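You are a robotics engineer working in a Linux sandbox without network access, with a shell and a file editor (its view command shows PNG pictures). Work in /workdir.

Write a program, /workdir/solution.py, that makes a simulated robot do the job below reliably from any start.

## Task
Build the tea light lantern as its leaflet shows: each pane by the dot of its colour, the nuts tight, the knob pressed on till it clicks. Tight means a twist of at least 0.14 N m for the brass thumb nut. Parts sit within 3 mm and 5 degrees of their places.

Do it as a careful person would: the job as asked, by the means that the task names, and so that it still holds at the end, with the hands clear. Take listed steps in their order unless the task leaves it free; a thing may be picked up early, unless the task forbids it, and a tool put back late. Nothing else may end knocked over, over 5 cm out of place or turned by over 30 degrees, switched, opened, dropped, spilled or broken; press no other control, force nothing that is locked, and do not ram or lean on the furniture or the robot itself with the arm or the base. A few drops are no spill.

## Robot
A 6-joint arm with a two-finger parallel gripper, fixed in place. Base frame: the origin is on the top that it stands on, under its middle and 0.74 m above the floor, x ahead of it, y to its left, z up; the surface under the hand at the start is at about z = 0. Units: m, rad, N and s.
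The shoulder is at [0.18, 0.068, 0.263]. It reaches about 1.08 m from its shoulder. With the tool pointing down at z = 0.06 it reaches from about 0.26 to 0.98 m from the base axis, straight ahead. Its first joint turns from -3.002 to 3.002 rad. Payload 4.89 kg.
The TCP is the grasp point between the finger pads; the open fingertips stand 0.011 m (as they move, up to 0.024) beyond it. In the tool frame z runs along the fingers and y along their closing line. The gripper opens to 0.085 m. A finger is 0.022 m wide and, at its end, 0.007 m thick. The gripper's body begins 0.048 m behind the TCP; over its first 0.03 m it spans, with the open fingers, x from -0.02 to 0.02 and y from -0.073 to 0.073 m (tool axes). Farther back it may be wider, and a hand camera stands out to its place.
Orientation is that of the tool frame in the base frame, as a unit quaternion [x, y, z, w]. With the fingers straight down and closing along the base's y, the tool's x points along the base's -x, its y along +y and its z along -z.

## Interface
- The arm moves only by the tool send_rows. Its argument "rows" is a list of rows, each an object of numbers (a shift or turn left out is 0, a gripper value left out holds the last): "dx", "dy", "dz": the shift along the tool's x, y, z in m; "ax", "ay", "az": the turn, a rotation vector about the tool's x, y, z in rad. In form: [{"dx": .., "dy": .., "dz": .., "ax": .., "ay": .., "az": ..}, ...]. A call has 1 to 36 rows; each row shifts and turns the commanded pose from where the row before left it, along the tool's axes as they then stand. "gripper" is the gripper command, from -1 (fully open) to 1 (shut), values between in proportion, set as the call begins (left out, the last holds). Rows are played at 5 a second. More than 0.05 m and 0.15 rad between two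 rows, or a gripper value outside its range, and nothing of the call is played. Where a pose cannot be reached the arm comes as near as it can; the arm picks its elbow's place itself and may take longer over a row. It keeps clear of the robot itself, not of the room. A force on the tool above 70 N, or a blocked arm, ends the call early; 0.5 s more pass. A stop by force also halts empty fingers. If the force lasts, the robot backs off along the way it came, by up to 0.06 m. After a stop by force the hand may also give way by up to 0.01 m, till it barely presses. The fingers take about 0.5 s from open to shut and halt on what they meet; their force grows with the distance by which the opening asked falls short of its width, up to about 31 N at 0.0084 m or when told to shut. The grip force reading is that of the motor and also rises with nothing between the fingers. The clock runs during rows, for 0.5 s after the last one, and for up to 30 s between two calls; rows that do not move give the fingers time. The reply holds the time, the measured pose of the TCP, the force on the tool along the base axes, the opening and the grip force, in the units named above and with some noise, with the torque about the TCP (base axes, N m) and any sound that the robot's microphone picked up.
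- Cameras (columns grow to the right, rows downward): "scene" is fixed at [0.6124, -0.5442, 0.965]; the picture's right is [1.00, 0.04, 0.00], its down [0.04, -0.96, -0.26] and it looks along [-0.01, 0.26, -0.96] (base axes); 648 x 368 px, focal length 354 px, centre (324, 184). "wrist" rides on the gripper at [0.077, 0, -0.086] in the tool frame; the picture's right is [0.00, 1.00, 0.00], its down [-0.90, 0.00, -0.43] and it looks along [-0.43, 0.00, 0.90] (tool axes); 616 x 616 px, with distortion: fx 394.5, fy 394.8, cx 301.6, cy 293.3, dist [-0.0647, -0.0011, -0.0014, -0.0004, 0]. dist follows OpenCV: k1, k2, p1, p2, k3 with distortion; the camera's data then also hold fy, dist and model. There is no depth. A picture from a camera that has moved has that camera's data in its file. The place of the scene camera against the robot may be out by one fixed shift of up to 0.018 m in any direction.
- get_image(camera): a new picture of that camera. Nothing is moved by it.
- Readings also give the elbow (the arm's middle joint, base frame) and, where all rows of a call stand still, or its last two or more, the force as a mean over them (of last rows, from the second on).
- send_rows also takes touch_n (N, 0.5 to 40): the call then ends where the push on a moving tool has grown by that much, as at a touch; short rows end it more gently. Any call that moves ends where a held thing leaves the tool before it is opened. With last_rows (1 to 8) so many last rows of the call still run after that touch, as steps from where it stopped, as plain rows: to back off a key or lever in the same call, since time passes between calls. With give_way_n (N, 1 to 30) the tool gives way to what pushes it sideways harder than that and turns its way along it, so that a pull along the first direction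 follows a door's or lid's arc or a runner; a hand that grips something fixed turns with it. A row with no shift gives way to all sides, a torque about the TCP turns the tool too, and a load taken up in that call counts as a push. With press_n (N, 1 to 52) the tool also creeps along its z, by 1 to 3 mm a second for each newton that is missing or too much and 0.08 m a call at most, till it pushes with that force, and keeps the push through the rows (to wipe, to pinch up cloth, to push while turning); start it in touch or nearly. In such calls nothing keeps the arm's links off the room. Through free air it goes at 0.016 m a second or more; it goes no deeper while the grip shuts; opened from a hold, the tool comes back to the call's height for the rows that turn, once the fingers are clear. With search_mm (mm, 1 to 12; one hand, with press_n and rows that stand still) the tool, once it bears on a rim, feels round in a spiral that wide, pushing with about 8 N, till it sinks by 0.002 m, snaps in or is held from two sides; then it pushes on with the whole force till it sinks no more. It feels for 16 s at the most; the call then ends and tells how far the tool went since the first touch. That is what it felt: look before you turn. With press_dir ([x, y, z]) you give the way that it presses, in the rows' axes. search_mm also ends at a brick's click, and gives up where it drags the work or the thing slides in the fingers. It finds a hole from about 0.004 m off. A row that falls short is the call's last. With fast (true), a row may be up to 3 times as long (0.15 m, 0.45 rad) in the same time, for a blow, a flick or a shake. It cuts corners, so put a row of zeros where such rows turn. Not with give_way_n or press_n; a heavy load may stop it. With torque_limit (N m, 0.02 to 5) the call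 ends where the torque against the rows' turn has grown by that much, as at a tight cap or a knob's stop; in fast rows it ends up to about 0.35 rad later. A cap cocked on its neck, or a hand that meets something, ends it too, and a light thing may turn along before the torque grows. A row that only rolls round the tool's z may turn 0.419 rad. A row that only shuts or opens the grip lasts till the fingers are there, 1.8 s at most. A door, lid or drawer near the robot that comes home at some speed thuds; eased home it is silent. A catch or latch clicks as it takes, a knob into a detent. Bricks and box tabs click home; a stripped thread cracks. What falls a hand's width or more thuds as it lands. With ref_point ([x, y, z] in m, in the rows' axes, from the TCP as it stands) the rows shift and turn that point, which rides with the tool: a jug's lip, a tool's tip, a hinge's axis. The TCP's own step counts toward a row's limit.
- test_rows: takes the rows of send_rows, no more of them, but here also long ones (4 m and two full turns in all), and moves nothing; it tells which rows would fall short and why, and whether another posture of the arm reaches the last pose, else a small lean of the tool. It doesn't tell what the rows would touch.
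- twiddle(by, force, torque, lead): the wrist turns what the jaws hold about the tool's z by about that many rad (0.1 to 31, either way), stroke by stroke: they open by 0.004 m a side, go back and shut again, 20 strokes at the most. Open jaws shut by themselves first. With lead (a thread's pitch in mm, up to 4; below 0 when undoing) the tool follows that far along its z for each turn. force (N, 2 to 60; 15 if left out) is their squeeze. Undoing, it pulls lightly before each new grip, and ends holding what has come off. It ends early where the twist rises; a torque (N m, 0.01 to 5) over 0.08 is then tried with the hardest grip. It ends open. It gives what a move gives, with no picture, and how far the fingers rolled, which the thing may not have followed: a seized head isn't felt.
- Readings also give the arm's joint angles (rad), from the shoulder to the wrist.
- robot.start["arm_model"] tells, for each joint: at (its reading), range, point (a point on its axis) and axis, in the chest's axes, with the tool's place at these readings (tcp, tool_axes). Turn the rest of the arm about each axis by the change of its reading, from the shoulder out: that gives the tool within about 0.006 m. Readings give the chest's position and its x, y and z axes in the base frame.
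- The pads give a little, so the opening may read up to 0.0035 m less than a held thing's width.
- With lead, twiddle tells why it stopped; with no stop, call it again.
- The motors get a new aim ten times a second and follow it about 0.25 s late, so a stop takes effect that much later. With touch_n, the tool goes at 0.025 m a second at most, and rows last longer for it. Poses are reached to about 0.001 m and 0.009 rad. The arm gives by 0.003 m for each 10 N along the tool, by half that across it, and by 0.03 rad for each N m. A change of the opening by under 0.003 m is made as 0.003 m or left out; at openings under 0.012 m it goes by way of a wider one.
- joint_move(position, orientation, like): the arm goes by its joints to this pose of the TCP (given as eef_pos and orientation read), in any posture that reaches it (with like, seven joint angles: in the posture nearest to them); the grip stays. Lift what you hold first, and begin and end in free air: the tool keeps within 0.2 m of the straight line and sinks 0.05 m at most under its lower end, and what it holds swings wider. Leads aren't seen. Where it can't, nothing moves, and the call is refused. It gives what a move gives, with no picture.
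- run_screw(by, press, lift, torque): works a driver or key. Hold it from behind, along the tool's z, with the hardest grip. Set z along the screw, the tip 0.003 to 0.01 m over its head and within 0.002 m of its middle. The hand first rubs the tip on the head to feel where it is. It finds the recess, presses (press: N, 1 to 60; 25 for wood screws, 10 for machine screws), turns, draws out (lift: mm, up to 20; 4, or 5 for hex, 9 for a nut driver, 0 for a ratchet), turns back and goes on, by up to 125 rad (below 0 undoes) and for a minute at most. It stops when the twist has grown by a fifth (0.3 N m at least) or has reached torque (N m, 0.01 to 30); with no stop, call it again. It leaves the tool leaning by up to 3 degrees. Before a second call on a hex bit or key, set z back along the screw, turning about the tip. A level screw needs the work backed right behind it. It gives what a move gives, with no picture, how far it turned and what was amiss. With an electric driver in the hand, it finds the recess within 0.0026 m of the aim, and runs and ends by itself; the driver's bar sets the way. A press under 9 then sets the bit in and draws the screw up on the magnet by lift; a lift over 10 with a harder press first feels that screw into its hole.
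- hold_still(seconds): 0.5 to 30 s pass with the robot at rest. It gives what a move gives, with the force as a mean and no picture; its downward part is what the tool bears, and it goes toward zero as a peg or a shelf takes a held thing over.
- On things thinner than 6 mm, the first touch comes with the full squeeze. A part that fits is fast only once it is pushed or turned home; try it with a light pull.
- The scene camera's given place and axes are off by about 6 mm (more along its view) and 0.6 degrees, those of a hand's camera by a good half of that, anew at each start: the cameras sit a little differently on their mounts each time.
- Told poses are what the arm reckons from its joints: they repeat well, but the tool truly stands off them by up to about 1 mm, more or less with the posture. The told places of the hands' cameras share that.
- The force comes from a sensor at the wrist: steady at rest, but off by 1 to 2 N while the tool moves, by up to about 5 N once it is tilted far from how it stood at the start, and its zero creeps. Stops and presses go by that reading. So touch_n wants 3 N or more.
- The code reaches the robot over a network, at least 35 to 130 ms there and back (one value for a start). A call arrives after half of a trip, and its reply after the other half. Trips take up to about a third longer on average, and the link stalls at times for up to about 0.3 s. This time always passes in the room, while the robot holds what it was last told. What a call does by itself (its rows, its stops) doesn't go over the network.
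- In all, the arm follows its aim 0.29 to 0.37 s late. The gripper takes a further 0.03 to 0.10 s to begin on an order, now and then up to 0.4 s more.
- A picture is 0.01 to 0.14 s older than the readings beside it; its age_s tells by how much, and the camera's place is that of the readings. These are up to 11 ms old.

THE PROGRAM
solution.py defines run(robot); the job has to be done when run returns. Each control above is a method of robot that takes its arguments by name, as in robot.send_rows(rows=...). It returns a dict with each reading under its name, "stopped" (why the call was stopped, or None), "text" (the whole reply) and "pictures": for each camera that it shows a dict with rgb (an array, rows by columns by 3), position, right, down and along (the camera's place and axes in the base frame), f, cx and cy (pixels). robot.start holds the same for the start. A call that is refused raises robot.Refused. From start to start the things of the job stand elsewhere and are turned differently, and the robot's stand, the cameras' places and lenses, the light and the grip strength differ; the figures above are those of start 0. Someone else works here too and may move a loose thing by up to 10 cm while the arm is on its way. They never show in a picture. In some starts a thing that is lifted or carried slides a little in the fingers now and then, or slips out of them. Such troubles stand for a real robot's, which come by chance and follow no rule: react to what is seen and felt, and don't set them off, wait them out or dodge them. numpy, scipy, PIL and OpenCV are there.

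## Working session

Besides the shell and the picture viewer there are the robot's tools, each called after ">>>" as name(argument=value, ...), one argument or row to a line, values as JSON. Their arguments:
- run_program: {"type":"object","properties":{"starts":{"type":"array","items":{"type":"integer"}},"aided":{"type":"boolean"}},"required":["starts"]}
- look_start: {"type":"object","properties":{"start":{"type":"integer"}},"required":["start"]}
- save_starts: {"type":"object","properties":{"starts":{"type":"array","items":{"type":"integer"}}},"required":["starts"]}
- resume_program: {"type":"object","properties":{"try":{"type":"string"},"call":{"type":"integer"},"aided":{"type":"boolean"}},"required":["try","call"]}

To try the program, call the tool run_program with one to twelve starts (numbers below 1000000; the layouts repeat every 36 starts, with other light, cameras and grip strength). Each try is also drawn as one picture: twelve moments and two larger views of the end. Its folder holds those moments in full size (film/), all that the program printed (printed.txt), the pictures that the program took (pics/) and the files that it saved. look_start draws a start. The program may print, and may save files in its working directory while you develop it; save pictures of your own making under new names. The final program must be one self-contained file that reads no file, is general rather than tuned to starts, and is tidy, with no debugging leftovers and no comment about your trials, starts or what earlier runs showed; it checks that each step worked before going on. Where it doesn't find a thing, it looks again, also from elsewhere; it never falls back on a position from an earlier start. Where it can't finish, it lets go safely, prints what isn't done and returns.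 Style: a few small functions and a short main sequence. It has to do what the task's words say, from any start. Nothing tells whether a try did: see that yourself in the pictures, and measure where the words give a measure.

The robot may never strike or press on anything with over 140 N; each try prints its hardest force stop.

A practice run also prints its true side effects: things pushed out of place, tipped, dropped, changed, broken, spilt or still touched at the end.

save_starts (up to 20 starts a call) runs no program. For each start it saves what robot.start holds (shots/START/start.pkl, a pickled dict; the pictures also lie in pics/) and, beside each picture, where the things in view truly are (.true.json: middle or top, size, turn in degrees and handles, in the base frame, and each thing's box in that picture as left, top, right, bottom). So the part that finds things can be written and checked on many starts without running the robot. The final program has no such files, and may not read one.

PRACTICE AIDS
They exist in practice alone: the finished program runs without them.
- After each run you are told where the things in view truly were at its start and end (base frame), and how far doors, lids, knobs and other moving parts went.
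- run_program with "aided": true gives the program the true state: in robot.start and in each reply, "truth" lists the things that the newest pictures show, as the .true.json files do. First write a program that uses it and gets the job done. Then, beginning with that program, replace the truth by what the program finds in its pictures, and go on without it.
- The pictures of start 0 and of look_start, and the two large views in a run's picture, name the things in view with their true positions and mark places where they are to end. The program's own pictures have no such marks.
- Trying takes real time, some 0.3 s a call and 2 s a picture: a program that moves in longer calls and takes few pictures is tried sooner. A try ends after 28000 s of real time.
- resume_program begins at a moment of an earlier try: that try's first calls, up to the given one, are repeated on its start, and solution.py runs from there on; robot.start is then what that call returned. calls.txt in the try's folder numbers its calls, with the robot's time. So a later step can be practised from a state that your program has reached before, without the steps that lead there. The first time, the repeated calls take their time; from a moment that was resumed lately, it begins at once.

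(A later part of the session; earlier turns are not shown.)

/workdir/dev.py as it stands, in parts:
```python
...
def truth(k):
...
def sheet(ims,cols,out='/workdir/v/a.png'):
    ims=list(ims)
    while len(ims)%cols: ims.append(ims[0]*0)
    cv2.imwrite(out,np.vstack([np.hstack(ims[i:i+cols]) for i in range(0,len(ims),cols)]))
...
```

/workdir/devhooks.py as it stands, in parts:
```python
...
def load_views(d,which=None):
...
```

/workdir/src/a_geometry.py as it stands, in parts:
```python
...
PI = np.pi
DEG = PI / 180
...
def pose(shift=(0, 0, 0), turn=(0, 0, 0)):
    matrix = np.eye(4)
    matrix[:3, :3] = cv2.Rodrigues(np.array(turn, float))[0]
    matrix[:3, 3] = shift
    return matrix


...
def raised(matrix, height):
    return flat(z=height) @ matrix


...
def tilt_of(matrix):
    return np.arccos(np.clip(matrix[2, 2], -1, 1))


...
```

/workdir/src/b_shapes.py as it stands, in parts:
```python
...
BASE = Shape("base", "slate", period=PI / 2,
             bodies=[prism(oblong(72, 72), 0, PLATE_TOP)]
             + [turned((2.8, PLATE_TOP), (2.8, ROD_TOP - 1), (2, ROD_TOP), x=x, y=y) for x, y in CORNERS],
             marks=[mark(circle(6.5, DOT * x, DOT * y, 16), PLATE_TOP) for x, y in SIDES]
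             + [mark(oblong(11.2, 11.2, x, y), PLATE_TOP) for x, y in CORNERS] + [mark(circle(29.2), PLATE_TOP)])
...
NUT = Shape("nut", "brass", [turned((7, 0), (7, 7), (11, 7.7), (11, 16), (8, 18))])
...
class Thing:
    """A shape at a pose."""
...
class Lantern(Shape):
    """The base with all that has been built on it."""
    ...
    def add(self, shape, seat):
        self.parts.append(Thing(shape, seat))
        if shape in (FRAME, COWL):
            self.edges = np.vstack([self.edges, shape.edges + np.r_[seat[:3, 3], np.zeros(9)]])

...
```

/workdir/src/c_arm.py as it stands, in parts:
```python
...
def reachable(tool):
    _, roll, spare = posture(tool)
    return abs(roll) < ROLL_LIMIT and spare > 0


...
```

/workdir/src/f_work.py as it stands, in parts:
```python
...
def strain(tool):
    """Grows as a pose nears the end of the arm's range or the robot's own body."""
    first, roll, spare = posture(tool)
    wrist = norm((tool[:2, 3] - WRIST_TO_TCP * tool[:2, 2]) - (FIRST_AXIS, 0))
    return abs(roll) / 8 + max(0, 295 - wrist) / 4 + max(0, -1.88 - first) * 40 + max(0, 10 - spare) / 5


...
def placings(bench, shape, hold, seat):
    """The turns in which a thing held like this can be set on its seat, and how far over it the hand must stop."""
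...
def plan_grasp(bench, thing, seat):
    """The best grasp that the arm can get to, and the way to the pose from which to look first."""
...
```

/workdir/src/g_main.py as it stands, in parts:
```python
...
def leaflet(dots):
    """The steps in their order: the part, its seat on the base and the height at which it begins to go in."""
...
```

```bash
cd /workdir && cat > e6.py <<'E'
from dev import *
import dev
dev.note=lambda *a:None
dev.doubt=lambda p,v:0
class FA:
    def can_pass(s,*w): return all(reachable(t) and strain(t)<2.5 for t in w)
class FB(Bench):
    def __init__(s,T):
        s.arm=FA(); s.overview=[]; s.held=None
        s.lantern=Thing(Lantern(),[t for t in T if t.shape is BASE][0].pose); s.loose=[t for t in T if t.shape is not BASE]
    def route(s,g): return [g] if s.arm.can_pass(g) else None
for k in eval(sys.argv[1]):
    T=truth(k); U=[]
    for t in T:
        if not any(u.shape is t.shape and norm(u.pose[:3,3]-t.pose[:3,3])<5 for u in U): U.append(t)
    if not any(t.shape is BASE for t in U): print(k,'no base'); continue
    b=FB(U); out=[]; t0=time.time()
    for shape,seat,entry in leaflet(dict(red=0,yellow=1,green=2,blue=3)):
        c=[t for t in b.loose if t.shape is shape]
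        if c:
            th=min(c,key=lambda thing: abs(norm(thing.pose[:2, 3]) - 600))
            try:
                tool,way=plan_grasp(b,th,seat); P=placings(b,shape,inv(tool)@th.pose,seat); lean=(PI-tilt_of(tool))/DEG
                if lean>1 or not P or P[0][1]: out.append('%s%.0f%s'%(shape.name[:4],lean,'!' if not P else '/%d'%P[0][1] if P[0][1] else ''))
            except Trouble as e: out.append('XX '+shape.name)
            b.loose.remove(th)
        b.lantern.shape.add(shape,raised(seat,-6) if shape is NUT else seat)
    print(k,len(U),' '.join(out),'%.0fs'%(time.time()-t0),flush=True)
E
(python e6.py "range(0,18)" > /tmp/a.txt 2>&1 & python e6.py "range(18,36)" > /tmp/b.txt 2>&1; wait); cat /tmp/a.txt /tmp/b.txt
```

```text
0 16 coas6 5s
1 16 coas12 6s
2 16 hold30! post6 post6 6s
3 16 post6 6s
4 16 hold24! post6 6s
5 16 post6 6s
6 16 red 30/10 yell24 gree30/10 blue24 6s
7 16 red 30/10 yell24 gree30/10 blue24 6s
8 16 gree6 6s
9 16 red 18 yell12 gree24 blue18 6s
10 16  6s
11 16 red 24 yell24 gree30/10 blue24 nut6! nut6! 5s
12 16 coas6 6s
13 16 red 6 gree6 5s
14 16 coas12 yell6 6s
15 16 red 30/10 yell18 gree36/15 blue24 6s
16 16 red 12 yell6 gree12 blue12 6s
17 16 post12 6s
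18 16  6s
19 16  5s
20 16  6s
21 16  6s
22 16 hold18! gree6 6s
23 16 post6 6s
24 16 red 18 yell18 gree18 blue18 5s
25 16 cowl12 6s
26 16 red 6 yell6 gree12 blue6 6s
27 16 red 18 yell18 gree24 blue18 nut6! 5s
28 16 red 6 yell6 gree6 blue6 6s
29 16 red 12 yell6 gree12 blue6 5s
30 16 red 6 yell6 gree12 blue6 6s
31 16  6s
32 16 post18 6s
33 16 red 36/15 yell30/10 gree42/15 blue36/15 nut6! 5s
34 16 red 24 yell18 gree24 blue18 5s
35 16 red 6 yell6 gree6 blue6 nut6! cowl12 5s
```

>>> run_program(
  starts=[2,33,5,15],
  aided=true,
)

```text
start 2: the program ran to its end; ended at 263 s after 746 calls; force stops 0; side effects: none; picture: runs/016_start2/film.png
truly, at the start (base frame, m): slate lantern base middle [0.536, -0.245, 0.056], turned -62.0 degrees; cork coaster middle [0.363, -0.054, 0.007], turned -99.0 degrees; tea light holder middle [0.217, -0.093, 0.007], turned -139.0 degrees; white tea light middle [0.634, -0.097, 0.014], turned -34.0 degrees; grooved post middle [0.427, -0.382, 0.039], turned -165.0 degrees; grooved post middle [0.274, -0.166, 0.039], turned 93.0 degrees; grooved post middle [0.308, -0.097, 0.039], turned 130.0 degrees; grooved post middle [0.538, -0.077, 0.039], turned -16.0 degrees; red pane middle [0.783, -0.397, 0.042], turned -35.0 degrees; yellow pane middle [0.735, -0.465, 0.042], turned -35.0 degrees; green pane middle [0.807, -0.364, 0.042], turned -35.0 degrees; blue pane middle [0.758, -0.433, 0.042], turned -35.0 degrees; top frame middle [0.476, 0.023, 0.017], turned -52.0 degrees; copper vent cowl middle [0.69, -0.172, 0.025], turned -118.0 degrees; brass thumb nut middle [0.683, -0.505, 0.009], turned 154.0 degrees; brass thumb nut middle [0.647, -0.341, 0.009], turned 45.0 degrees
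truly, at the end (base frame, m): slate lantern base middle [0.536, -0.245, 0.056], turned -62.0 degrees; cork coaster middle [0.536, -0.245, 0.024], turned -161.0 degrees; tea light holder middle [0.174, -0.135, 0.007], turned -141.0 degrees; white tea light middle [0.634, -0.097, 0.014], turned -34.0 degrees; grooved post middle [0.427, -0.382, 0.039], turned -165.0 degrees; grooved post middle [0.274, -0.166, 0.039], turned 93.0 degrees; grooved post middle [0.308, -0.097, 0.039], turned 130.0 degrees; grooved post middle [0.538, -0.077, 0.039], turned -16.0 degrees; red pane middle [0.783, -0.397, 0.042], turned -35.0 degrees; yellow pane middle [0.735, -0.465, 0.042], turned -35.0 degrees; green pane middle [0.807, -0.364, 0.042], turned -35.0 degrees; blue pane middle [0.758, -0.433, 0.042], turned -35.0 degrees; top frame middle [0.476, 0.023, 0.017], turned -52.0 degrees; copper vent cowl middle [0.69, -0.172, 0.025], turned -118.0 degrees; brass thumb nut middle [0.647, -0.341, 0.009], turned 45.0 degrees; brass thumb nut middle [0.63, -0.397, 0.009], turned -41.0 degrees
Not done: the holder is out of reach.

start 33: the program ran to its end; ended at 472 s after 361 calls; force stops 0; side effects: none; picture: runs/016_start33/film.png
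truly, at the start (base frame, m): slate lantern base middle [0.626, -0.487, 0.056], turned -30.0 degrees; cork coaster middle [0.396, -0.372, 0.007], turned 62.0 degrees; tea light holder middle [0.636, -0.295, 0.007], turned -31.0 degrees; white tea light middle [0.717, -0.186, 0.014], turned 62.0 degrees; grooved post middle [0.666, -0.36, 0.039], turned -29.0 degrees; grooved post middle [0.544, -0.051, 0.039], turned -54.0 degrees; grooved post middle [0.495, -0.103, 0.039], turned -7.0 degrees; grooved post middle [0.497, -0.305, 0.039], turned -72.0 degrees; red pane middle [1.001, -0.473, 0.042], turned -42.0 degrees; yellow pane middle [0.945, -0.536, 0.042], turned -42.0 degrees; green pane middle [1.028, -0.444, 0.042], turned -42.0 degrees; blue pane middle [0.972, -0.506, 0.042], turned -42.0 degrees; top frame middle [0.648, -0.098, 0.017], turned -43.0 degrees; copper vent cowl middle [0.803, -0.223, 0.025], turned -48.0 degrees; brass thumb nut middle [0.761, -0.605, 0.009], turned -27.0 degrees; brass thumb nut middle [0.819, -0.328, 0.009], turned -60.0 degrees
truly, at the end (base frame, m): slate lantern base middle [0.626, -0.487, 0.056], turned -30.0 degrees; cork coaster middle [0.626, -0.487, 0.023], turned 93.0 degrees; tea light holder middle [0.626, -0.487, 0.032], turned -17.0 degrees; white tea light middle [0.625, -0.486, 0.042], turned 108.0 degrees; grooved post middle [0.692, -0.469, 0.056], turned 61.0 degrees; grooved post middle [0.561, -0.506, 0.056], turned 150.0 degrees; grooved post middle [0.644, -0.552, 0.056], turned -120.0 degrees; grooved post middle [0.608, -0.421, 0.056], turned 60.0 degrees; red pane middle [1.001, -0.473, 0.042], turned -42.0 degrees; yellow pane middle [0.945, -0.536, 0.042], turned -42.0 degrees; green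 pane middle [1.028, -0.444, 0.042], turned -42.0 degrees; blue pane middle [0.972, -0.506, 0.042], turned -42.0 degrees; top frame middle [0.648, -0.098, 0.017], turned -43.0 degrees; copper vent cowl middle [0.803, -0.223, 0.025], turned -48.0 degrees; brass thumb nut middle [0.761, -0.605, 0.009], turned -27.0 degrees; pane rack middle [0.987, -0.49, 0.01], turned -42.0 degrees
Not done: the red pane has gone from its place.

start 5: the program ran to its end; ended at 1045 s after 815 calls; force stops 0; side effects: none; picture: runs/016_start5/film.png
truly, at the start (base frame, m): slate lantern base middle [0.215, -0.563, 0.056], turned -91.0 degrees; cork coaster middle [0.244, -0.327, 0.007], turned 174.0 degrees; tea light holder middle [0.057, -0.535, 0.007], turned -62.0 degrees; white tea light middle [0.34, -0.481, 0.014], turned 41.0 degrees; grooved post middle [0.203, -0.395, 0.039], turned -130.0 degrees; grooved post middle [0.107, -0.317, 0.039], turned 86.0 degrees; grooved post middle [0.125, -0.411, 0.039], turned 93.0 degrees; grooved post middle [0.249, -0.214, 0.039], turned -54.0 degrees; red pane middle [0.285, -0.843, 0.042], turned -101.0 degrees; yellow pane middle [0.203, -0.828, 0.042], turned -101.0 degrees; green pane middle [0.324, -0.851, 0.042], turned -101.0 degrees; blue pane middle [0.242, -0.835, 0.042], turned -101.0 degrees; top frame middle [0.357, -0.341, 0.017], turned -86.0 degrees; copper vent cowl middle [0.371, -0.571, 0.025], turned -104.0 degrees; brass thumb nut middle [-0.008, -0.671, 0.009], turned 141.0 degrees; brass thumb nut middle [0.193, -0.683, 0.009], turned -105.0 degrees
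truly, at the end (base frame, m): 
Not done: the nut has gone from its place.

start 15: the program ran to its end; ended at 1217 s after 752 calls; force stops 0; side effects: ln light broken; picture: runs/016_start15/film.png
truly, at the start (base frame, m): slate lantern base middle [0.771, -0.32, 0.056], turned 39.0 degrees; cork coaster middle [0.596, -0.46, 0.007], turned -16.0 degrees; tea light holder middle [0.602, -0.273, 0.007], turned -83.0 degrees; white tea light middle [0.637, -0.176, 0.014], turned 35.0 degrees; grooved post middle [0.398, -0.276, 0.039], turned 44.0 degrees; grooved post middle [0.397, -0.095, 0.039], turned -91.0 degrees; grooved post middle [0.564, -0.131, 0.039], turned 130.0 degrees; grooved post middle [0.45, -0.284, 0.039], turned 157.0 degrees; red pane middle [0.987, -0.41, 0.042], turned -54.0 degrees; yellow pane middle [0.919, -0.459, 0.042], turned -54.0 degrees; green pane middle [1.019, -0.387, 0.042], turned -54.0 degrees; blue pane middle [0.951, -0.436, 0.042], turned -54.0 degrees; top frame middle [0.602, -0.026, 0.017], turned -42.0 degrees; copper vent cowl middle [0.528, -0.378, 0.025], turned -156.0 degrees; brass thumb nut middle [0.674, -0.496, 0.009], turned -143.0 degrees; brass thumb nut middle [0.754, -0.501, 0.009], turned 103.0 degrees
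truly, at the end (base frame, m): slate lantern base middle [0.761, -0.319, 0.056], turned 38.0 degrees; cork coaster middle [0.761, -0.318, 0.023], turned -8.0 degrees; tea light holder middle [0.761, -0.317, 0.032], turned -105.0 degrees; white tea light middle [0.76, -0.317, 0.042], turned -2.0 degrees; grooved post middle [0.398, -0.276, 0.039], turned 44.0 degrees; grooved post middle [0.397, -0.095, 0.039], turned -91.0 degrees; grooved post middle [0.77, -0.251, 0.056], turned 38.0 degrees; grooved post middle [0.531, -0.224, 0.039], turned 157.0 degrees; red pane middle [0.987, -0.41, 0.042], turned -54.0 degrees; yellow pane middle [0.919, -0.459, 0.042], turned -54.0 degrees; blue pane middle [0.951, -0.436, 0.042], turned -54.0 degrees; top frame middle [0.602, -0.026, 0.017], turned -42.0 degrees; copper vent cowl middle [0.528, -0.378, 0.025], turned -156.0 degrees; brass thumb nut middle [0.754, -0.501, 0.009], turned 103.0 degrees; brass thumb nut middle [0.809, -0.485, 0.009], turned -145.0 degrees; brass thumb nut middle [0.864, -0.394, 0.009], turned 38.0 degrees
Not done: the post would not go into its place.
```

```bash
cd /workdir; sed -n 1,200p runs/016_start2/log.txt | cut -c1-170 | grep -v "^ *[0-9]* spot" | head -90
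```

```text
   2 base [541.0 -245.6] 0.62
  23 seat [-1.15 -2.34 -5.03] [1.98 -2.08 -1.97] [536.1 -244.4 0.44] 28.07 (0.65 0.70 0.67 0.65 0.64)
  40 CHECKPOINT 0 real 47.30
  40 grasp coaster [363.2 -53.9 26.4] cost 0.15 posture [-0.63 -0.63 634.6] lean 0.00 way 3
  52   see coaster [0.10 0.60 0.00] [0.00 0.00 0.00] 0.60 1.00
  62   see coaster [0.36 -0.03 0.00] [0.00 0.00 0.00] 0.53 1.00
  64   closed gap 55.30 moved [-0.55 0.42 -0.00] 0.51
  66   seat [0.00 0.00 17.0] -90.07 drop 0
  70     v16 truth-est (tool axes) [0.33 -0.59 -0.09] tilt 0
  70   hold [0.06 0.07 -0.07] [0.39 0.05 -0.30] 0.51 0.50 gap 55.30
  70   lantern [0.23 -0.27 0.00] 0.01 0.57
  76     v17 truth-est (tool axes) [0.17 -0.63 0.39] tilt 0
  76   hold [0.45 -0.00 -0.62] [0.01 0.22 -0.21] 0.57 0.55 gap 55.30
  76   lantern [-0.06 0.29 0.00] 0.02 0.63
  78   miss [0.20 0.29 2.10] 1
  80   lower 18.00 True foot [-0.14 -0.26 18.0] [0.20 0.40 0.40]
  80   lower 23.00 True foot [-0.14 -0.26 18.0] [0.20 0.40 0.40]
  81     stop [536.1 -244.4 42.5] gap 55.30 stopped in row 5: the force on the tool changed by as much as was asked; the commanded pos 
  81   lower 11.00 False foot [-0.18 -0.12 16.1] [-0.10 0.10 1.00]
  85   left True [0.00 -0.00 0.00] 0.68
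  85 CHECKPOINT 1 real 87.02
 116 grasp holder [226.9 -99.3 25.9] cost 14.69 posture [-0.97 2.75 614.6] lean 30.00 way 3
 124   see holder [-0.60 0.65 0.00] [0.00 0.00 0.00] 0.62 1.00
 133   see holder [-3.85 4.63 0.00] [0.00 0.00 0.00] 0.09 0.00
 133 TROUBLE the holder has gone from its place
 143   see post [-0.60 0.63 0.00] [0.00 0.00 -0.81] 0.57 1.00
 143   see post [0.59 0.12 0.00] [-0.00 -0.00 -91.8] 0.57 1.00
 143 TROUBLE the holder is out of reach
 168   see post [0.01 -0.26 0.00] [0.00 0.00 -0.22] 0.57 0.99
 168   see post [-0.24 -0.23 0.00] [0.00 0.00 0.22] 0.58 1.00
 168   see holder [-0.26 1.57 0.00] [0.00 0.00 0.00] 0.70 1.00
 168 TROUBLE the holder is out of reach
 193   see post [-0.26 0.17 0.00] [0.00 0.00 0.36] 0.59 0.97
 193   see post [0.02 0.08 0.00] [0.00 0.00 0.30] 0.58 1.00
 193   see holder [0.45 -1.56 0.00] [0.00 0.00 0.00] 0.73 1.00
 193 TROUBLE the holder is out of reach
 218   see post [0.09 -0.07 0.00] [0.00 0.00 0.12] 0.62 0.99
 218   see post [-0.03 -0.05 0.00] [0.00 0.00 0.93] 0.56 0.97
 218   see holder [0.13 -0.06 0.00] [0.00 0.00 0.00] 0.69 1.00
 218 TROUBLE the holder is out of reach
 243   see post [0.47 0.25 0.00] [0.00 0.00 0.79] 0.63 1.00
 243   see post [0.47 0.01 0.00] [0.00 0.00 -0.65] 0.57 1.00
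 243   see holder [-0.19 0.26 0.00] [0.00 0.00 0.00] 0.70 1.00
 243 TROUBLE the holder is out of reach
```

```bash
cd /workdir && cut -c1-170 runs/016_start15/log.txt | grep -v "^ *[0-9]* spot" | sed -n 1,135p
```

```text
   3 base [771.3 -320.2] 0.65
  24 seat [0.57 1.00 -3.71] [2.19 -3.65 -5.62] [770.7 -320.1 0.10] 38.65 (0.65 0.69 0.66 0.68 0.66)
  54   see yellow pane [-1.86 -6.86 0.05] [-5.69 -0.00 -0.48] 0.61 1.00
  54   see green pane [0.51 0.63 -0.01] [0.78 0.00 -0.17] 0.72 0.48
  54   see blue pane [-1.11 -3.41 -0.01] [-2.13 -0.04 1.07] 0.71 1.00
  54   see nut [-0.12 0.18 0.00] [0.00 0.00 0.00] 0.68 1.00
  54 CHECKPOINT 0 real 53.28
  54 grasp coaster [595.6 -459.6 26.4] cost 0.20 posture [-0.90 0.15 219.1] lean 0.00 way 3
  62   see coaster [0.14 0.30 0.00] [0.00 0.00 0.00] 0.61 1.00
  70   see coaster [0.38 -0.26 0.00] [0.00 0.00 0.00] 0.45 1.00
  72   closed gap 56.00 moved [-0.04 -0.28 -0.00] 0.46
  74   seat [0.00 0.00 17.0] -29.95 drop 0
  77     v18 truth-est (tool axes) [0.19 -0.65 0.28] tilt 0
  77   hold [0.23 0.02 -0.27] [-0.15 0.41 0.37] 0.50 0.49 gap 56.00
  77   lantern [0.09 0.22 0.00] 0.05 0.55
  83     v19 truth-est (tool axes) [-0.13 -0.48 0.60] tilt 0
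  83   hold [0.35 0.03 -0.44] [-0.09 0.47 0.14] 0.56 0.56 gap 56.00
  83   lantern [0.29 -0.18 0.00] -0.01 0.60
  87   miss [0.43 -0.20 1.16] 3
  89   lower 18.00 True foot [-0.35 0.18 17.8] [0.40 -0.20 0.40]
  89   lower 23.00 True foot [-0.35 0.18 17.8] [0.40 -0.20 0.40]
  91     stop [770.3 -319.3 43.6] gap 56.00 stopped in row 6: the force on the tool changed by as much as was asked; the commanded pos 
  91   lower 11.00 False foot [-0.12 -0.07 16.9] [0.40 -0.30 1.40]
  95   left True [-0.56 0.76 0.00] 0.64
  95 CHECKPOINT 1 real 93.86
  95 grasp holder [602.4 -272.9 28.3] cost 0.13 posture [-0.69 -0.16 319.7] lean 0.00 way 3
 100   see holder [0.01 -0.18 0.00] [0.00 0.00 0.00] 0.63 1.00
 107   see holder [0.47 -0.39 0.00] [0.00 0.00 0.00] 0.55 1.00
 109   closed gap 43.60 moved [0.09 0.05 0.00] 0.49
 111   seat [0.00 0.00 25.5] -60.18 drop 0
 113     v24 truth-est (tool axes) [0.34 -0.50 0.09] tilt 0
 113   hold [-0.11 0.00 0.12] [0.65 -0.88 0.09] 0.46 0.46 gap 43.60
 113   lantern [-0.28 0.14 0.00] -0.03 0.59
 119     v25 truth-est (tool axes) [0.33 -0.64 -0.01] tilt 0
 119   hold [-0.06 -0.02 0.06] [0.95 -0.99 0.13] 0.54 0.50 gap 43.60
 119   lantern [0.21 -0.33 0.00] 0.01 0.62
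 120   miss [0.52 -0.09 -0.29] 0
 123   lower 26.50 True foot [0.32 0.75 26.2] [-0.60 -0.60 -0.40]
 123   lower 31.50 True foot [0.32 0.75 26.2] [-0.60 -0.60 -0.40]
 124     stop [770.8 -318.8 54.1] gap 43.60 stopped in row 5: the force on the tool changed by as much as was asked; the commanded pos 
 124   lower 19.50 False foot [0.45 0.36 26.0] [-0.10 -0.40 0.90]
 128   left True [-0.49 1.24 0.00] 0.63
 128 CHECKPOINT 2 real 127.07
 128 grasp tea light [637.3 -175.8 34.7] cost 0.07 posture [-0.52 -0.26 323.4] lean 0.00 way 3
 133   see tea light [0.74 -0.17 0.00] [0.00 0.00 0.00] 0.67 1.00
 142   see tea light [0.02 0.16 0.00] [0.00 0.00 0.00] 0.58 1.00
 143   closed gap 34.80 moved [-0.31 0.03 0.00] 0.38
 145   seat [0.00 0.00 27.5] -74.94 drop 0
 148     v30 truth-est (tool axes) [0.84 -0.62 -0.07] tilt 0
 148   hold [0.20 0.68 0.72] [0.54 0.97 0.17] 0.42 0.41 gap 34.10
 148   lantern [-0.12 0.38 0.00] -0.04 0.61
 153     v31 truth-est (tool axes) [1.23 -0.99 0.23] tilt 0
 153   hold [-0.58 -0.05 0.77] [0.05 -1.75 0.18] 0.48 0.47 gap 34.10
 153   lantern [0.08 -0.19 0.00] 0.04 0.58
 155   miss [0.30 -0.43 -1.10] 1
 158   lower 35 True foot [0.12 0.32 35.5] [-0.30 -0.80 -0.10]
 159   lower 33.50 True foot [0.05 0.38 33.3] [0.00 -0.50 0.00]
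 162     stop [770.6 -318.9 62.9] gap 34.10 stopped in row 11: the force on the tool changed by as much as was asked; the commanded po 
 162   lower 21.50 False foot [0.45 -0.07 28.1] [0.10 -0.10 0.80]
 166   left True [-0.39 0.54 0.00] 0.61
 166 CHECKPOINT 3 real 160.40
 166 grasp post [563.9 -130.2 78.0] cost 0.23 posture [-0.51 0.38 405.1] lean 0.00 way 3
 170   see post [0.68 -1.19 0.00] [0.00 0.00 7.68] 0.52 1.00
 178   see post [-0.30 1.06 0.00] [0.00 0.00 -6.10] 0.64 1.00
 180   closed gap 20.40 moved [0.47 0.84 0.00] 0.44
 181   seat [48.0 48.0 17.0] 0.00 drop 0
 185     v36 truth-est (tool axes) [-0.35 0.90 -0.34] tilt 1
 185   hold [-0.15 0.00 0.09] [0.12 -0.08 -0.62] 0.42 0.42 gap 20.00
 185   lantern [-0.26 -0.30 0.00] 0.00 0.54
 188     v37 truth-est (tool axes) [-0.11 0.87 -0.43] tilt 1
 188   hold [-0.17 0.03 0.10] [0.08 -0.09 -0.53] 0.42 0.41 gap 20.00
 188   lantern [-0.24 0.19 0.00] 0.01 0.56
 189   miss [-0.25 -0.56 1.17] 0
 192   lower 108 True foot [48.8 48.0 107.7] [0.60 -0.40 0.10]
 197   lower 23.00 True foot [48.3 48.3 22.7] [-0.70 0.30 0.30]
 199     stop [778.6 -252.3 96.6] gap 20.00 stopped in row 8: the force on the tool changed by as much as was asked; the commanded pos 
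 199   lower 11.00 False foot [48.5 48.5 19.1] [-0.20 0.30 0.80]
 201     stop [778.6 -252.3 96.5] gap 20.00 stopped in row 7: the force on the tool changed by as much as was asked; the commanded pos 
 201   lower 11.00 False foot [48.5 48.6 19.0] [-0.10 0.90 1.10]
 205   left True [0.42 0.52 0.00] 0.52
 205 CHECKPOINT 4 real 204.07
 205 grasp post [450.3 -284.2 78.0] cost 0.13 posture [-0.91 -0.51 443.7] lean 0.00 way 3
 211   see post [-0.09 -0.46 0.00] [0.00 0.00 -0.06] 0.57 1.00
 222   see post [0.71 -1.34 0.00] [0.00 0.00 7.42] 0.56 0.94
 223   closed gap 20.00 moved [0.01 0.72 0.00] 0.29
 225   seat [-48.0 48.0 17.0] 90.00 drop 0
 228     v42 truth-est (tool axes) [-1.54 -1.67 -0.34] tilt 0
 228   hold [0.09 -0.04 -0.13] [0.04 0.08 -0.04] 0.47 0.44 gap 20.00
 228   lantern [0.60 0.05 0.00] 0.09 0.53
 230     v43 truth-est (tool axes) [-1.06 -1.45 -0.33] tilt 0
 230   hold [-0.20 -0.04 -0.25] [0.00 -0.21 -0.05] 0.47 0.45 gap 20.00
 230   lantern [-0.13 -0.33 0.00] -0.02 0.54
 234   miss [0.09 0.02 2.28] 3
 237   lower 108 True foot [-47.3 48.6 107.9] [-0.60 0.80 1.00]
 242   lower 23.00 True foot [-47.8 48.9 23.4] [-1.30 -0.80 0.40]
 244     stop [702.9 -313.3 98.1] gap 20.00 stopped in row 7: the force on the tool changed by as much as was asked; the commanded pos 
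 244   lower 11.00 False foot [-47.8 49.0 21.0] [-0.70 -0.90 0.60]
 246     stop [703.1 -313.3 98.1] gap 20.00 stopped in row 7: the force on the tool changed by as much as was asked; the commanded pos 
 246   lower 11.00 False foot [-47.8 48.8 21.0] [-0.50 -1.50 0.80]
 252   miss [0.07 -0.24 0.66] 2
 255   lower 108 True foot [-47.3 48.2 108.3] [0.00 -0.30 0.10]
 261   lower 23.00 True foot [-47.2 48.1 24.0] [-0.90 -0.90 -0.30]
 263     stop [703.0 -313.9 97.5] gap 20.00 stopped in row 7: the force on the tool changed by as much as was asked; the commanded pos 
 263   lower 11.00 False foot [-47.3 48.1 20.4] [-0.70 -0.30 1.40]
 264     stop [702.9 -313.8 97.5] gap 20.00 stopped in row 6: the force on the tool changed by as much as was asked; the commanded pos 
 264   lower 11.00 False foot [-47.3 48.5 20.4] [-0.80 -0.40 1.60]
 269   miss [0.44 0.47 0.88] 0
 271   lower 108 True foot [-47.3 48.0 108.3] [-0.10 0.50 -0.20]
 277   lower 23.00 True foot [-47.6 47.8 23.7] [-3.70 0.50 1.80]
 279     stop [703.3 -313.5 97.5] gap 20.00 stopped in row 8: the force on the tool changed by as much as was asked; the commanded pos 
 279   lower 11.00 False foot [-47.2 47.9 20.4] [-0.40 0.10 0.80]
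 281     stop [703.3 -313.4 97.4] gap 20.00 stopped in row 7: the force on the tool changed by as much as was asked; the commanded pos 
 281   lower 11.00 False foot [-47.2 48.0 20.3] [0.30 0.40 1.50]
 289   miss [-0.45 -0.23 1.18] 4
 292   lower 108 True foot [-47.8 49.0 109.2] [0.00 -1.90 0.90]
 297   lower 23.00 True foot [-47.7 48.6 24.7] [-1.50 -3.50 1.20]
 299     stop [702.7 -312.8 97.7] gap 20.00 stopped in row 7: the force on the tool changed by as much as was asked; the commanded pos 
 299   lower 11.00 False foot [-47.2 48.8 20.6] [-0.60 -0.70 1.40]
 301     stop [702.6 -312.8 97.7] gap 20.00 stopped in row 7: the force on the tool changed by as much as was asked; the commanded pos 
 301   lower 11.00 False foot [-47.5 48.8 20.6] [0.20 -0.20 1.30]
 305     v44 truth-est (tool axes) [-0.22 -1.55 0.10] tilt 0
 305   hold [0.02 -0.25 -0.40] [0.24 -0.21 -0.34] 0.47 0.46 gap 20.00
 305   lantern [-1.30 0.78 0.00] -0.02 0.52
 310   miss [0.52 0.31 0.27] 4
 312     stop [699.8 -315.0 188.8] gap 20.00 stopped in row 8: the force on the tool changed by as much as was asked; the commanded pos 
 312   lower 108 False foot [-49.5 48.8 111.7] [-0.10 -0.80 1.10]
 314   miss [0.02 -0.23 -0.13] 0
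 316     stop [701.0 -315.6 188.9] gap 20.00 stopped in row 9: the force on the tool changed by as much as was asked; the commanded pos 
 316   lower 108 False foot [-49.0 47.6 111.8] [-0.50 -0.80 1.20]
 318   miss [-0.33 0.22 0.47] 0
 320     stop [701.8 -315.5 188.7] gap 20.00 stopped in row 9: the force on the tool changed by as much as was asked; the commanded pos 
 320   lower 108 False foot [-47.9 46.5 111.6] [0.20 -0.20 1.00]
 322   miss [0.55 0.00 0.38] 0
 325     stop [703.5 -313.6 188.1] gap 20.00 stopped in row 9: the force on the tool changed by as much as was asked; the commanded pos 
 325   lower 108 False foot [-46.2 47.4 111.0] [-0.60 0.70 0.60]
```

```bash
cd /workdir && for k in 5 33; do echo == $k; cut -c1-150 runs/016_start$k/log.txt | grep -E "TROUBLE|SLID|closed|truth|left|twiddle|press|no view|set down|CHECK" | sed 's/ (tool axes)//' | awk '{printf "%s\n",$0}' | head -120; done
```

```text
== 5
  41 CHECKPOINT 0 real 46.93
  62   closed gap 55.60 moved [0.09 -0.48 -0.00] 0.45
  67     v16 truth-est [1.10 0.84 -0.09] tilt 0
  73     v17 truth-est [0.59 0.06 0.00] tilt 0
  83   left True [0.57 0.35 0.00] 0.67
  83 CHECKPOINT 1 real 82.37
  99   closed gap 43.90 moved [0.01 0.17 0.00] 0.48
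 103     v22 truth-est [0.74 0.33 0.47] tilt 0
 109     v23 truth-est [1.24 0.89 -0.13] tilt 0
 120   left True [-0.16 -0.65 0.00] 0.62
 120 CHECKPOINT 2 real 115.12
 135   closed gap 37.60 moved [-0.58 -0.21 -0.00] 0.47
 140     v28 truth-est [2.05 -0.29 0.02] tilt 0
 145     v29 truth-est [1.44 0.28 -0.10] tilt 0
 161   left True [-0.32 -0.59 0.00] 0.66
 161 CHECKPOINT 3 real 151.47
 178   closed gap 20.00 moved [-0.18 0.51 0.00] 0.55
 183 set down post [245.5 -435.6 0.00]
 210   closed gap 20.00 moved [0.01 0.15 0.00] 0.51
 213 set down post [245.5 -435.6 0.00]
 245   closed gap 20.00 moved [-0.18 -0.21 -0.00] 0.54
 248 set down post [245.5 -435.6 0.00]
 257 TROUBLE no grasp of the post suits its place
 274   closed gap 20.00 moved [0.07 0.38 0.00] 0.48
 281     v47 truth-est [0.49 -0.27 0.52] tilt 1
 283     v48 truth-est [0.09 -0.72 0.61] tilt 1
 301   left True [0.68 -0.65 0.00] 0.54
 301 CHECKPOINT 4 real 276.54
 316   closed gap 20.00 moved [-0.11 -0.21 0.00] 0.52
 321     v53 truth-est [0.30 0.65 9.62] tilt 2
 321   SLID
 324     v54 truth-est [-0.68 0.62 -0.39] tilt 1
 364   left True [0.00 0.00 0.00] 0.54
 364 CHECKPOINT 5 real 348.96
 380   closed gap 20.00 moved [-0.30 -0.02 0.00] 0.48
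 388     v59 truth-est [-0.82 0.18 0.21] tilt 0
 391     v60 truth-est [-0.72 0.33 0.61] tilt 0
 427   left True [0.65 0.69 0.00] 0.58
 427 CHECKPOINT 6 real 424.77
 444   closed gap 20.00 moved [-0.11 -0.21 -0.01] 0.49
 449     v67 truth-est [-0.82 1.52 0.18] tilt 0
 452     v68 truth-est [0.02 0.63 -0.03] tilt 0
 476   left True [-0.67 -0.02 0.00] 0.52
 476 CHECKPOINT 7 real 491.52
 494   closed gap 2.90 moved [-0.00 0.75 -0.00] 0.54
 499     v73 truth-est [0.68 -0.94 0.42] tilt 0
 502     v74 truth-est [0.76 -0.44 0.45] tilt 0
 520     v75 truth-est [0.97 -0.91 0.13] tilt 0
 548     v76 truth-est [0.97 -0.60 0.16] tilt 0
 568     v77 truth-est [1.05 -0.34 0.20] tilt 0
 586     v78 truth-est [1.14 -0.64 -0.20] tilt 0
 600   left True [-0.67 -0.02 0.00] 0.54
 600 CHECKPOINT 8 real 659.12
 617   closed gap 2.90 moved [0.00 -1.11 -0.00] 0.43
 623     v83 truth-est [-0.71 2.49 -0.21] tilt 0
 626     v84 truth-est [-0.68 1.64 0.49] tilt 0
 647     v85 truth-est [-0.15 1.75 -0.17] tilt 0
 667     v86 truth-est [-0.84 1.91 -0.60] tilt 0
 685     v87 truth-est [-0.33 1.69 -0.05] tilt 1
 685   SLID
 700     v88 truth-est [0.44 0.06 2.13] tilt 0
 717   left True [1.31 0.70 0.00] 0.51
 717 CHECKPOINT 9 real 834.38
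 725 TROUBLE the green pane has gone from its place
 746   closed gap 2.90 moved [-0.00 0.31 0.00] 0.22
 750     v97 truth-est [0.74 0.90 0.23] tilt 0
 750   SLID
 754     v98 truth-est [1.56 1.49 0.43] tilt 2
 792   left True [0.68 -0.65 0.00] 0.47
 792 CHECKPOINT 10 real 949.69
 808   closed gap 2.90 moved [0.00 -0.11 0.00] 0.52
 812     stop [227.9 -779.9 207.5] gap 0.00 stopped in row 6: the held thing left the tool; the commanded pose is now the measured one heard: thud
 812 TROUBLE the blue pane slipped out of the fingers
 812 topped in row 6: the held thing left the tool; the commanded pose is now the measured one
 833   closed gap 3.20 moved [-0.00 -0.45 0.00] 0.53
 839     v108 truth-est [0.04 0.48 0.24] tilt 0
 842     v109 truth-est [0.25 0.78 0.53] tilt 0
 858   left True [-2.01 0.64 0.00] 0.49
 858 CHECKPOINT 11 real 1015.34
 873   closed gap 30.00 moved [0.00 -0.14 0.00] 0.31
 878     v114 truth-est [-0.59 0.44 -0.51] tilt 0
 878   SLID
 880     v115 truth-est [1.29 0.31 -0.97] tilt 1
 923     v116 truth-est [0.83 0.10 -2.69] tilt 1
 935   left True [-0.67 -0.01 0.00] 0.63
 935 CHECKPOINT 12 real 1128.51
 951   closed gap 21.60 moved [0.05 0.05 0.00] 0.40
 952     stop [-8.20 -670.8 53.6] gap 0.00 stopped in row 4: the held thing left the tool; the commanded pose is now the measured one 
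 952 TROUBLE the nut slipped out of the fingers
 952 topped in row 4: the held thing left the tool; the commanded pose is now the measured one
 969 TROUBLE the nut has gone from its place
 988 TROUBLE the nut has gone from its place
1006 TROUBLE the nut has gone from its place
1025 TROUBLE the nut has gone from its place
1043 TROUBLE the nut has gone from its place
== 33
  55 CHECKPOINT 0 real 51.73
  73   closed gap 56.10 moved [-0.19 0.03 0.00] 0.44
  78     v18 truth-est [0.38 0.92 0.07] tilt 0
  85     v19 truth-est [0.19 0.52 -0.26] tilt 0
  94   left True [-0.57 0.34 0.00] 0.64
  94 CHECKPOINT 1 real 87.83
 111   closed gap 44.40 moved [-0.11 -0.37 0.00] 0.43
 113     stop [635.2 -295.2 53.2] gap 0.00 stopped in row 4: the held thing left the tool; the commanded pose is now the measured one 
 113 TROUBLE the holder slipped out of the fingers
 113 topped in row 4: the held thing left the tool; the commanded pose is now the measured one
 131 TROUBLE the holder has gone from its place
 152   closed gap 44.40 moved [0.02 0.39 0.00] 0.44
 157     v33 truth-est [0.35 0.93 -0.15] tilt 0
 163     v34 truth-est [0.69 0.69 -0.05] tilt 0
 174   left True [-0.46 0.82 0.00] 0.57
 174 CHECKPOINT 2 real 153.50
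 193   closed gap 37.60 moved [-0.00 -0.19 0.00] 0.52
 198     v39 truth-est [1.27 0.93 -0.11] tilt 0
 204     v40 truth-est [1.29 1.09 -0.41] tilt 0
 216   left True [0.00 0.00 0.00] 0.65
 216 CHECKPOINT 3 real 191.12
 232   closed gap 20.00 moved [-0.04 0.05 -0.00] 0.50
 239     v45 truth-est [-0.37 0.56 0.73] tilt 1
 242     v46 truth-est [-0.38 0.24 0.56] tilt 1
 258   left True [0.00 -0.00 0.00] 0.57
 258 CHECKPOINT 4 real 235.99
 274   closed gap 20.00 moved [-0.09 -0.19 0.00] 0.50
 281     v51 truth-est [0.65 -0.84 0.25] tilt 2
 284     v52 truth-est [0.83 -0.55 0.34] tilt 2
 308   left True [0.00 -0.00 0.00] 0.58
 308 CHECKPOINT 5 real 295.00
 322   closed gap 20.00 moved [-0.18 -0.13 0.00] 0.44
 329     v57 truth-est [0.39 -0.82 -0.29] tilt 0
 332     v58 truth-est [0.09 -0.05 -0.47] tilt 0
 348   left True [-0.33 0.58 0.00] 0.51
 348 CHECKPOINT 6 real 341.17
 366   closed gap 20.00 moved [-0.06 0.35 -0.00] 0.46
 372     v63 truth-est [-0.20 0.30 0.03] tilt 1
 375     v64 truth-est [-0.82 -0.40 0.03] tilt 1
 392   left True [0.58 0.33 0.00] 0.55
 392 CHECKPOINT 7 real 389.15
 400 TROUBLE the red pane has gone from its place
 413 TROUBLE the red pane has gone from its place
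 427 TROUBLE the red pane has gone from its place
 439 TROUBLE the red pane has gone from its place
 454 TROUBLE the red pane has gone from its place
 469 TROUBLE the red pane has gone from its place
```

```bash
cd /workdir && cut -c1-150 runs/016_start5/log.txt | awk '$1>=790 && $1<=836 || $1>=935 && $1<=990' | grep -v "miss\|lower"; echo; cut -c1-150 runs/016_start33/log.txt | awk '$1>=100 && $1<=153 || $1>=392 && $1<=430'| grep -v "miss\|lower"; python - <<'E'
from dev import *
def tr(v,n): return [(t['centre'],t['tilt'],t['yaw']) for t in v.meta['truth'] if n in t['name']]
vs=load_views('runs/016_start5',range(100,126))
for v in vs: print(v.number,v.meta['t'],tr(v,'blue') if v.number<110 else tr(v,'nut'))
E
```

```text
 792   left True [0.68 -0.65 0.00] 0.47
 792 CHECKPOINT 10 real 949.69
 792 grasp blue pane [234.7 -834.0 79.9] cost 3.80 posture [-1.54 0.23 73.2] lean 3.01 way 3
 799   see blue pane [-0.22 2.10 0.10] [-0.30 0.00 0.20] 0.60 0.98
 808   closed gap 2.90 moved [0.00 -0.11 0.00] 0.52
 810   seat [48.0 0.00 20.5] 90.00 drop 0
 812     stop [227.9 -779.9 207.5] gap 0.00 stopped in row 6: the held thing left the tool; the commanded pose is now the measured one heard: thud
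 812 TROUBLE the blue pane slipped out of the fingers
 812 topped in row 6: the held thing left the tool; the commanded pose is now the measured one
 817   see nut [2.07 0.42 0.00] [0.00 0.00 0.00] 0.64 1.00
 817   see nut [-0.76 -0.00 0.00] [0.00 0.00 0.00] 0.68 1.00
 817   see nut [-0.76 -0.00 0.00] [0.00 0.00 0.00] 0.70 1.00
 817 spot blue pane [230.7 -832.2] 79 0.46 True
 817 grasp blue pane [228.5 -831.7 80.0] cost 3.78 posture [-1.54 0.23 74.6] lean 1.74 way 3
 824   see blue pane [-1.37 -5.72 -0.03] [-4.23 -0.00 0.19] 0.65 0.88
 833   closed gap 3.20 moved [-0.00 -0.45 0.00] 0.53
 835   seat [48.0 0.00 20.5] 90.00 drop 0
 935   left True [-0.67 -0.01 0.00] 0.63
 935 CHECKPOINT 12 real 1128.51
 935 grasp nut [-9.03 -670.0 29.0] cost 0.01 posture [-1.87 -0.04 251.9] lean 0.00 way 3
 940   see nut [0.65 -1.36 0.00] [0.00 0.00 0.00] 0.53 1.00
 949   see nut [0.00 -0.07 0.00] [0.00 0.00 0.00] 0.49 1.00
 951   closed gap 21.60 moved [0.05 0.05 0.00] 0.40
 952     stop [-8.20 -670.8 53.6] gap 0.00 stopped in row 4: the held thing left the tool; the commanded pose is now the measured one 
 952 TROUBLE the nut slipped out of the fingers
 952 topped in row 4: the held thing left the tool; the commanded pose is now the measured one
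 958 spot nut [39.6 -675.1] 0 0.58 False
 958 grasp nut [192.5 -683.4 29.0] cost 1.90 posture [-1.57 -0.00 228.9] lean 0.00 way 3
 962   see nut [-0.39 -0.61 0.00] [0.00 0.00 0.00] 0.53 1.00
 969   see nut [-5.00 -5.00 0.00] [0.00 0.00 0.00] 0.00 0.00
 969 TROUBLE the nut has gone from its place
 975   see nut [-0.55 -0.29 0.00] [0.00 0.00 0.00] 0.68 1.00
 975 spot nut [191.7 -683.6] 0 0.63 True
 975 spot nut [42.1 -674.0] 0 0.59 True
 975 grasp nut [42.1 -674.0 29.0] cost 0.00 posture [-1.80 0.04 251.2] lean 0.00 way 3
 980   see nut [-1.48 -0.03 0.00] [0.00 0.00 0.00] 0.51 1.00
 988   see nut [0.95 1.47 0.00] [0.00 0.00 0.00] 0.33 1.00
 988 TROUBLE the nut has gone from its place

 109   see holder [0.50 -0.20 0.00] [0.00 0.00 0.00] 0.49 1.00
 111   closed gap 44.40 moved [-0.11 -0.37 0.00] 0.43
 113     stop [635.2 -295.2 53.2] gap 0.00 stopped in row 4: the held thing left the tool; the commanded pose is now the measured one 
 113 TROUBLE the holder slipped out of the fingers
 113 topped in row 4: the held thing left the tool; the commanded pose is now the measured one
 118   see post [1.88 -1.18 0.00] [0.00 0.00 1.09] 0.73 0.74
 118   see tea light [-1.06 -0.02 0.00] [0.00 0.00 0.00] 0.80 0.94
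 118 spot holder [635.5 -295.2] 0 0.74 True
 118 grasp holder [635.5 -295.2 28.3] cost 0.05 posture [-0.68 -0.16 279.2] lean 0.00 way 3
 124   see holder [-0.50 -0.12 0.00] [0.00 0.00 0.00] 0.59 1.00
 131   see holder [1.89 2.19 0.00] [0.00 0.00 0.00] 0.01 0.00
 131 TROUBLE the holder has gone from its place
 137   see post [-0.00 0.30 0.00] [0.00 0.00 0.02] 0.73 0.71
 137   see post [0.24 -0.36 0.00] [0.00 0.00 1.03] 0.61 0.90
 137 spot holder [605.3 -227.8] 0 0.73 True
 137 grasp holder [605.3 -227.8 28.3] cost 0.17 posture [-0.62 0.16 336.4] lean 0.00 way 3
 142   see holder [0.04 0.32 0.00] [0.00 0.00 0.00] 0.58 1.00
 150   see holder [0.39 -0.59 0.00] [0.00 0.00 0.00] 0.50 1.00
 152   closed gap 44.40 moved [0.02 0.39 0.00] 0.44
 392   left True [0.58 0.33 0.00] 0.55
 392 CHECKPOINT 7 real 389.15
 392 grasp red pane [980.1 -453.7 77.9] cost 11.32 posture [-0.57 0.12 12.1] lean 36.00 way 3
 400   see red pane [2.71 1.44 -0.00] [1.00 -0.00 -0.47] 0.51 0.24
 400 TROUBLE the red pane has gone from its place
 406   see yellow pane [-2.08 -0.76 0.00] [-0.66 0.00 -0.28] 0.57 0.97
 406   see green pane [0.14 -2.00 0.00] [-1.56 -0.04 0.66] 0.67 0.99
 406   see blue pane [-1.45 0.96 0.00] [0.76 0.00 -0.17] 0.68 1.00
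 406   see nut [-0.68 -0.78 0.00] [0.00 0.00 0.00] 0.65 1.00
 406   see nut [0.20 -1.59 0.00] [0.00 0.00 0.00] 0.65 1.00
 406 spot red pane [1001.6 -473.4] 138 0.55 True
 406 grasp red pane [981.2 -454.0 77.9] cost 11.26 posture [-0.56 0.13 10.6] lean 36.01 way 3
 413   see red pane [0.57 3.67 -0.01] [2.58 0.00 0.20] 0.70 0.21
 413 TROUBLE the red pane has gone from its place
 420   see yellow pane [-0.24 -0.16 -0.00] [-0.22 -0.00 -0.02] 0.56 0.97
 420   see green pane [-0.28 0.36 0.00] [0.34 -0.00 -0.01] 0.66 0.99
 420   see blue pane [-0.18 -0.08 -0.02] [-0.05 0.00 0.04] 0.67 1.00
 420   see nut [-0.08 -0.02 0.00] [0.00 0.00 0.00] 0.66 1.00
 420   see nut [-0.00 -0.05 0.00] [0.00 0.00 0.00] 0.67 1.00
 420 spot red pane [1001.5 -473.6] 138 0.53 True
 420 grasp red pane [981.2 -454.1 77.9] cost 11.29 posture [-0.56 0.13 10.4] lean 36.01 way 3
 427   see red pane [0.52 3.31 -0.01] [2.35 0.00 0.20] 0.68 0.29
 427 TROUBLE the red pane has gone from its place
100 797.1 [([0.235, -0.834, 0.042], 4, -101.0)]
101 798.6 [([0.235, -0.834, 0.042], 4, -101.0)]
102 808.5 [([0.234, -0.834, 0.042], 4, -101.0)]
103 814.0 [([0.233, -0.834, 0.042], 6, -101.0)]
104 817.1 [([0.233, -0.834, 0.042], 6, -101.0)]
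105 822.3 [([0.233, -0.834, 0.042], 6, -101.0)]
106 823.8 [([0.233, -0.834, 0.042], 6, -101.0)]
107 832.9 [([0.232, -0.834, 0.042], 6, -101.0)]
108 839.0 [([0.216, -0.515, 0.168], 0, -1.0)]
109 842.1 [([0.215, -0.514, 0.139], 0, 0.0)]
110 858.2 [([-0.008, -0.671, 0.009], 0, 141.0), ([0.193, -0.683, 0.009], 0, -105.0)]
111 863.3 [([-0.008, -0.671, 0.009], 0, 141.0), ([0.193, -0.683, 0.009], 0, -105.0)]
112 870.6 [([-0.008, -0.671, 0.009], 0, 141.0), ([0.193, -0.683, 0.009], 0, -105.0)]
113 872.6 [([-0.008, -0.671, 0.009], 0, 141.0), ([0.193, -0.683, 0.009], 0, -105.0)]
114 877.5 [([-0.008, -0.671, 0.009], 0, 141.0), ([0.193, -0.683, 0.009], 0, -105.0)]
115 880.0 [([-0.008, -0.671, 0.009], 0, 141.0), ([0.193, -0.683, 0.009], 0, -105.0)]
116 922.9 [([-0.008, -0.671, 0.009], 0, 141.0), ([0.193, -0.683, 0.009], 0, -105.0)]
117 935.1 [([-0.008, -0.671, 0.009], 0, 141.0), ([0.193, -0.683, 0.009], 0, -105.0)]
118 940.0 [([-0.008, -0.671, 0.009], 0, 141.0), ([0.193, -0.683, 0.009], 0, -105.0)]
119 949.4 [([-0.008, -0.671, 0.009], 0, 141.0), ([0.193, -0.683, 0.009], 0, -105.0)]
120 950.7 [([-0.008, -0.671, 0.009], 0, 141.0), ([0.193, -0.683, 0.009], 0, -105.0)]
121 954.5 []
122 957.6 []
123 961.8 []
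124 969.4 []
125 971.9 []
```

```bash
cd /workdir && python - <<'E'
from dev import *
vs=load_views('runs/016_start5',[102,104,119,121,122,123,124,127,128])+load_views('runs/016_start33',[67,68,69])
ims=[]
for v in vs:
    im=cv2.resize(v.rgb[:,:,::-1],(400,400)); cv2.putText(im,str(v.number),(5,20),0,.7,(0,255,0),2); ims.append(im)
sheet(ims,4)
E
```

```text
(no output)
```

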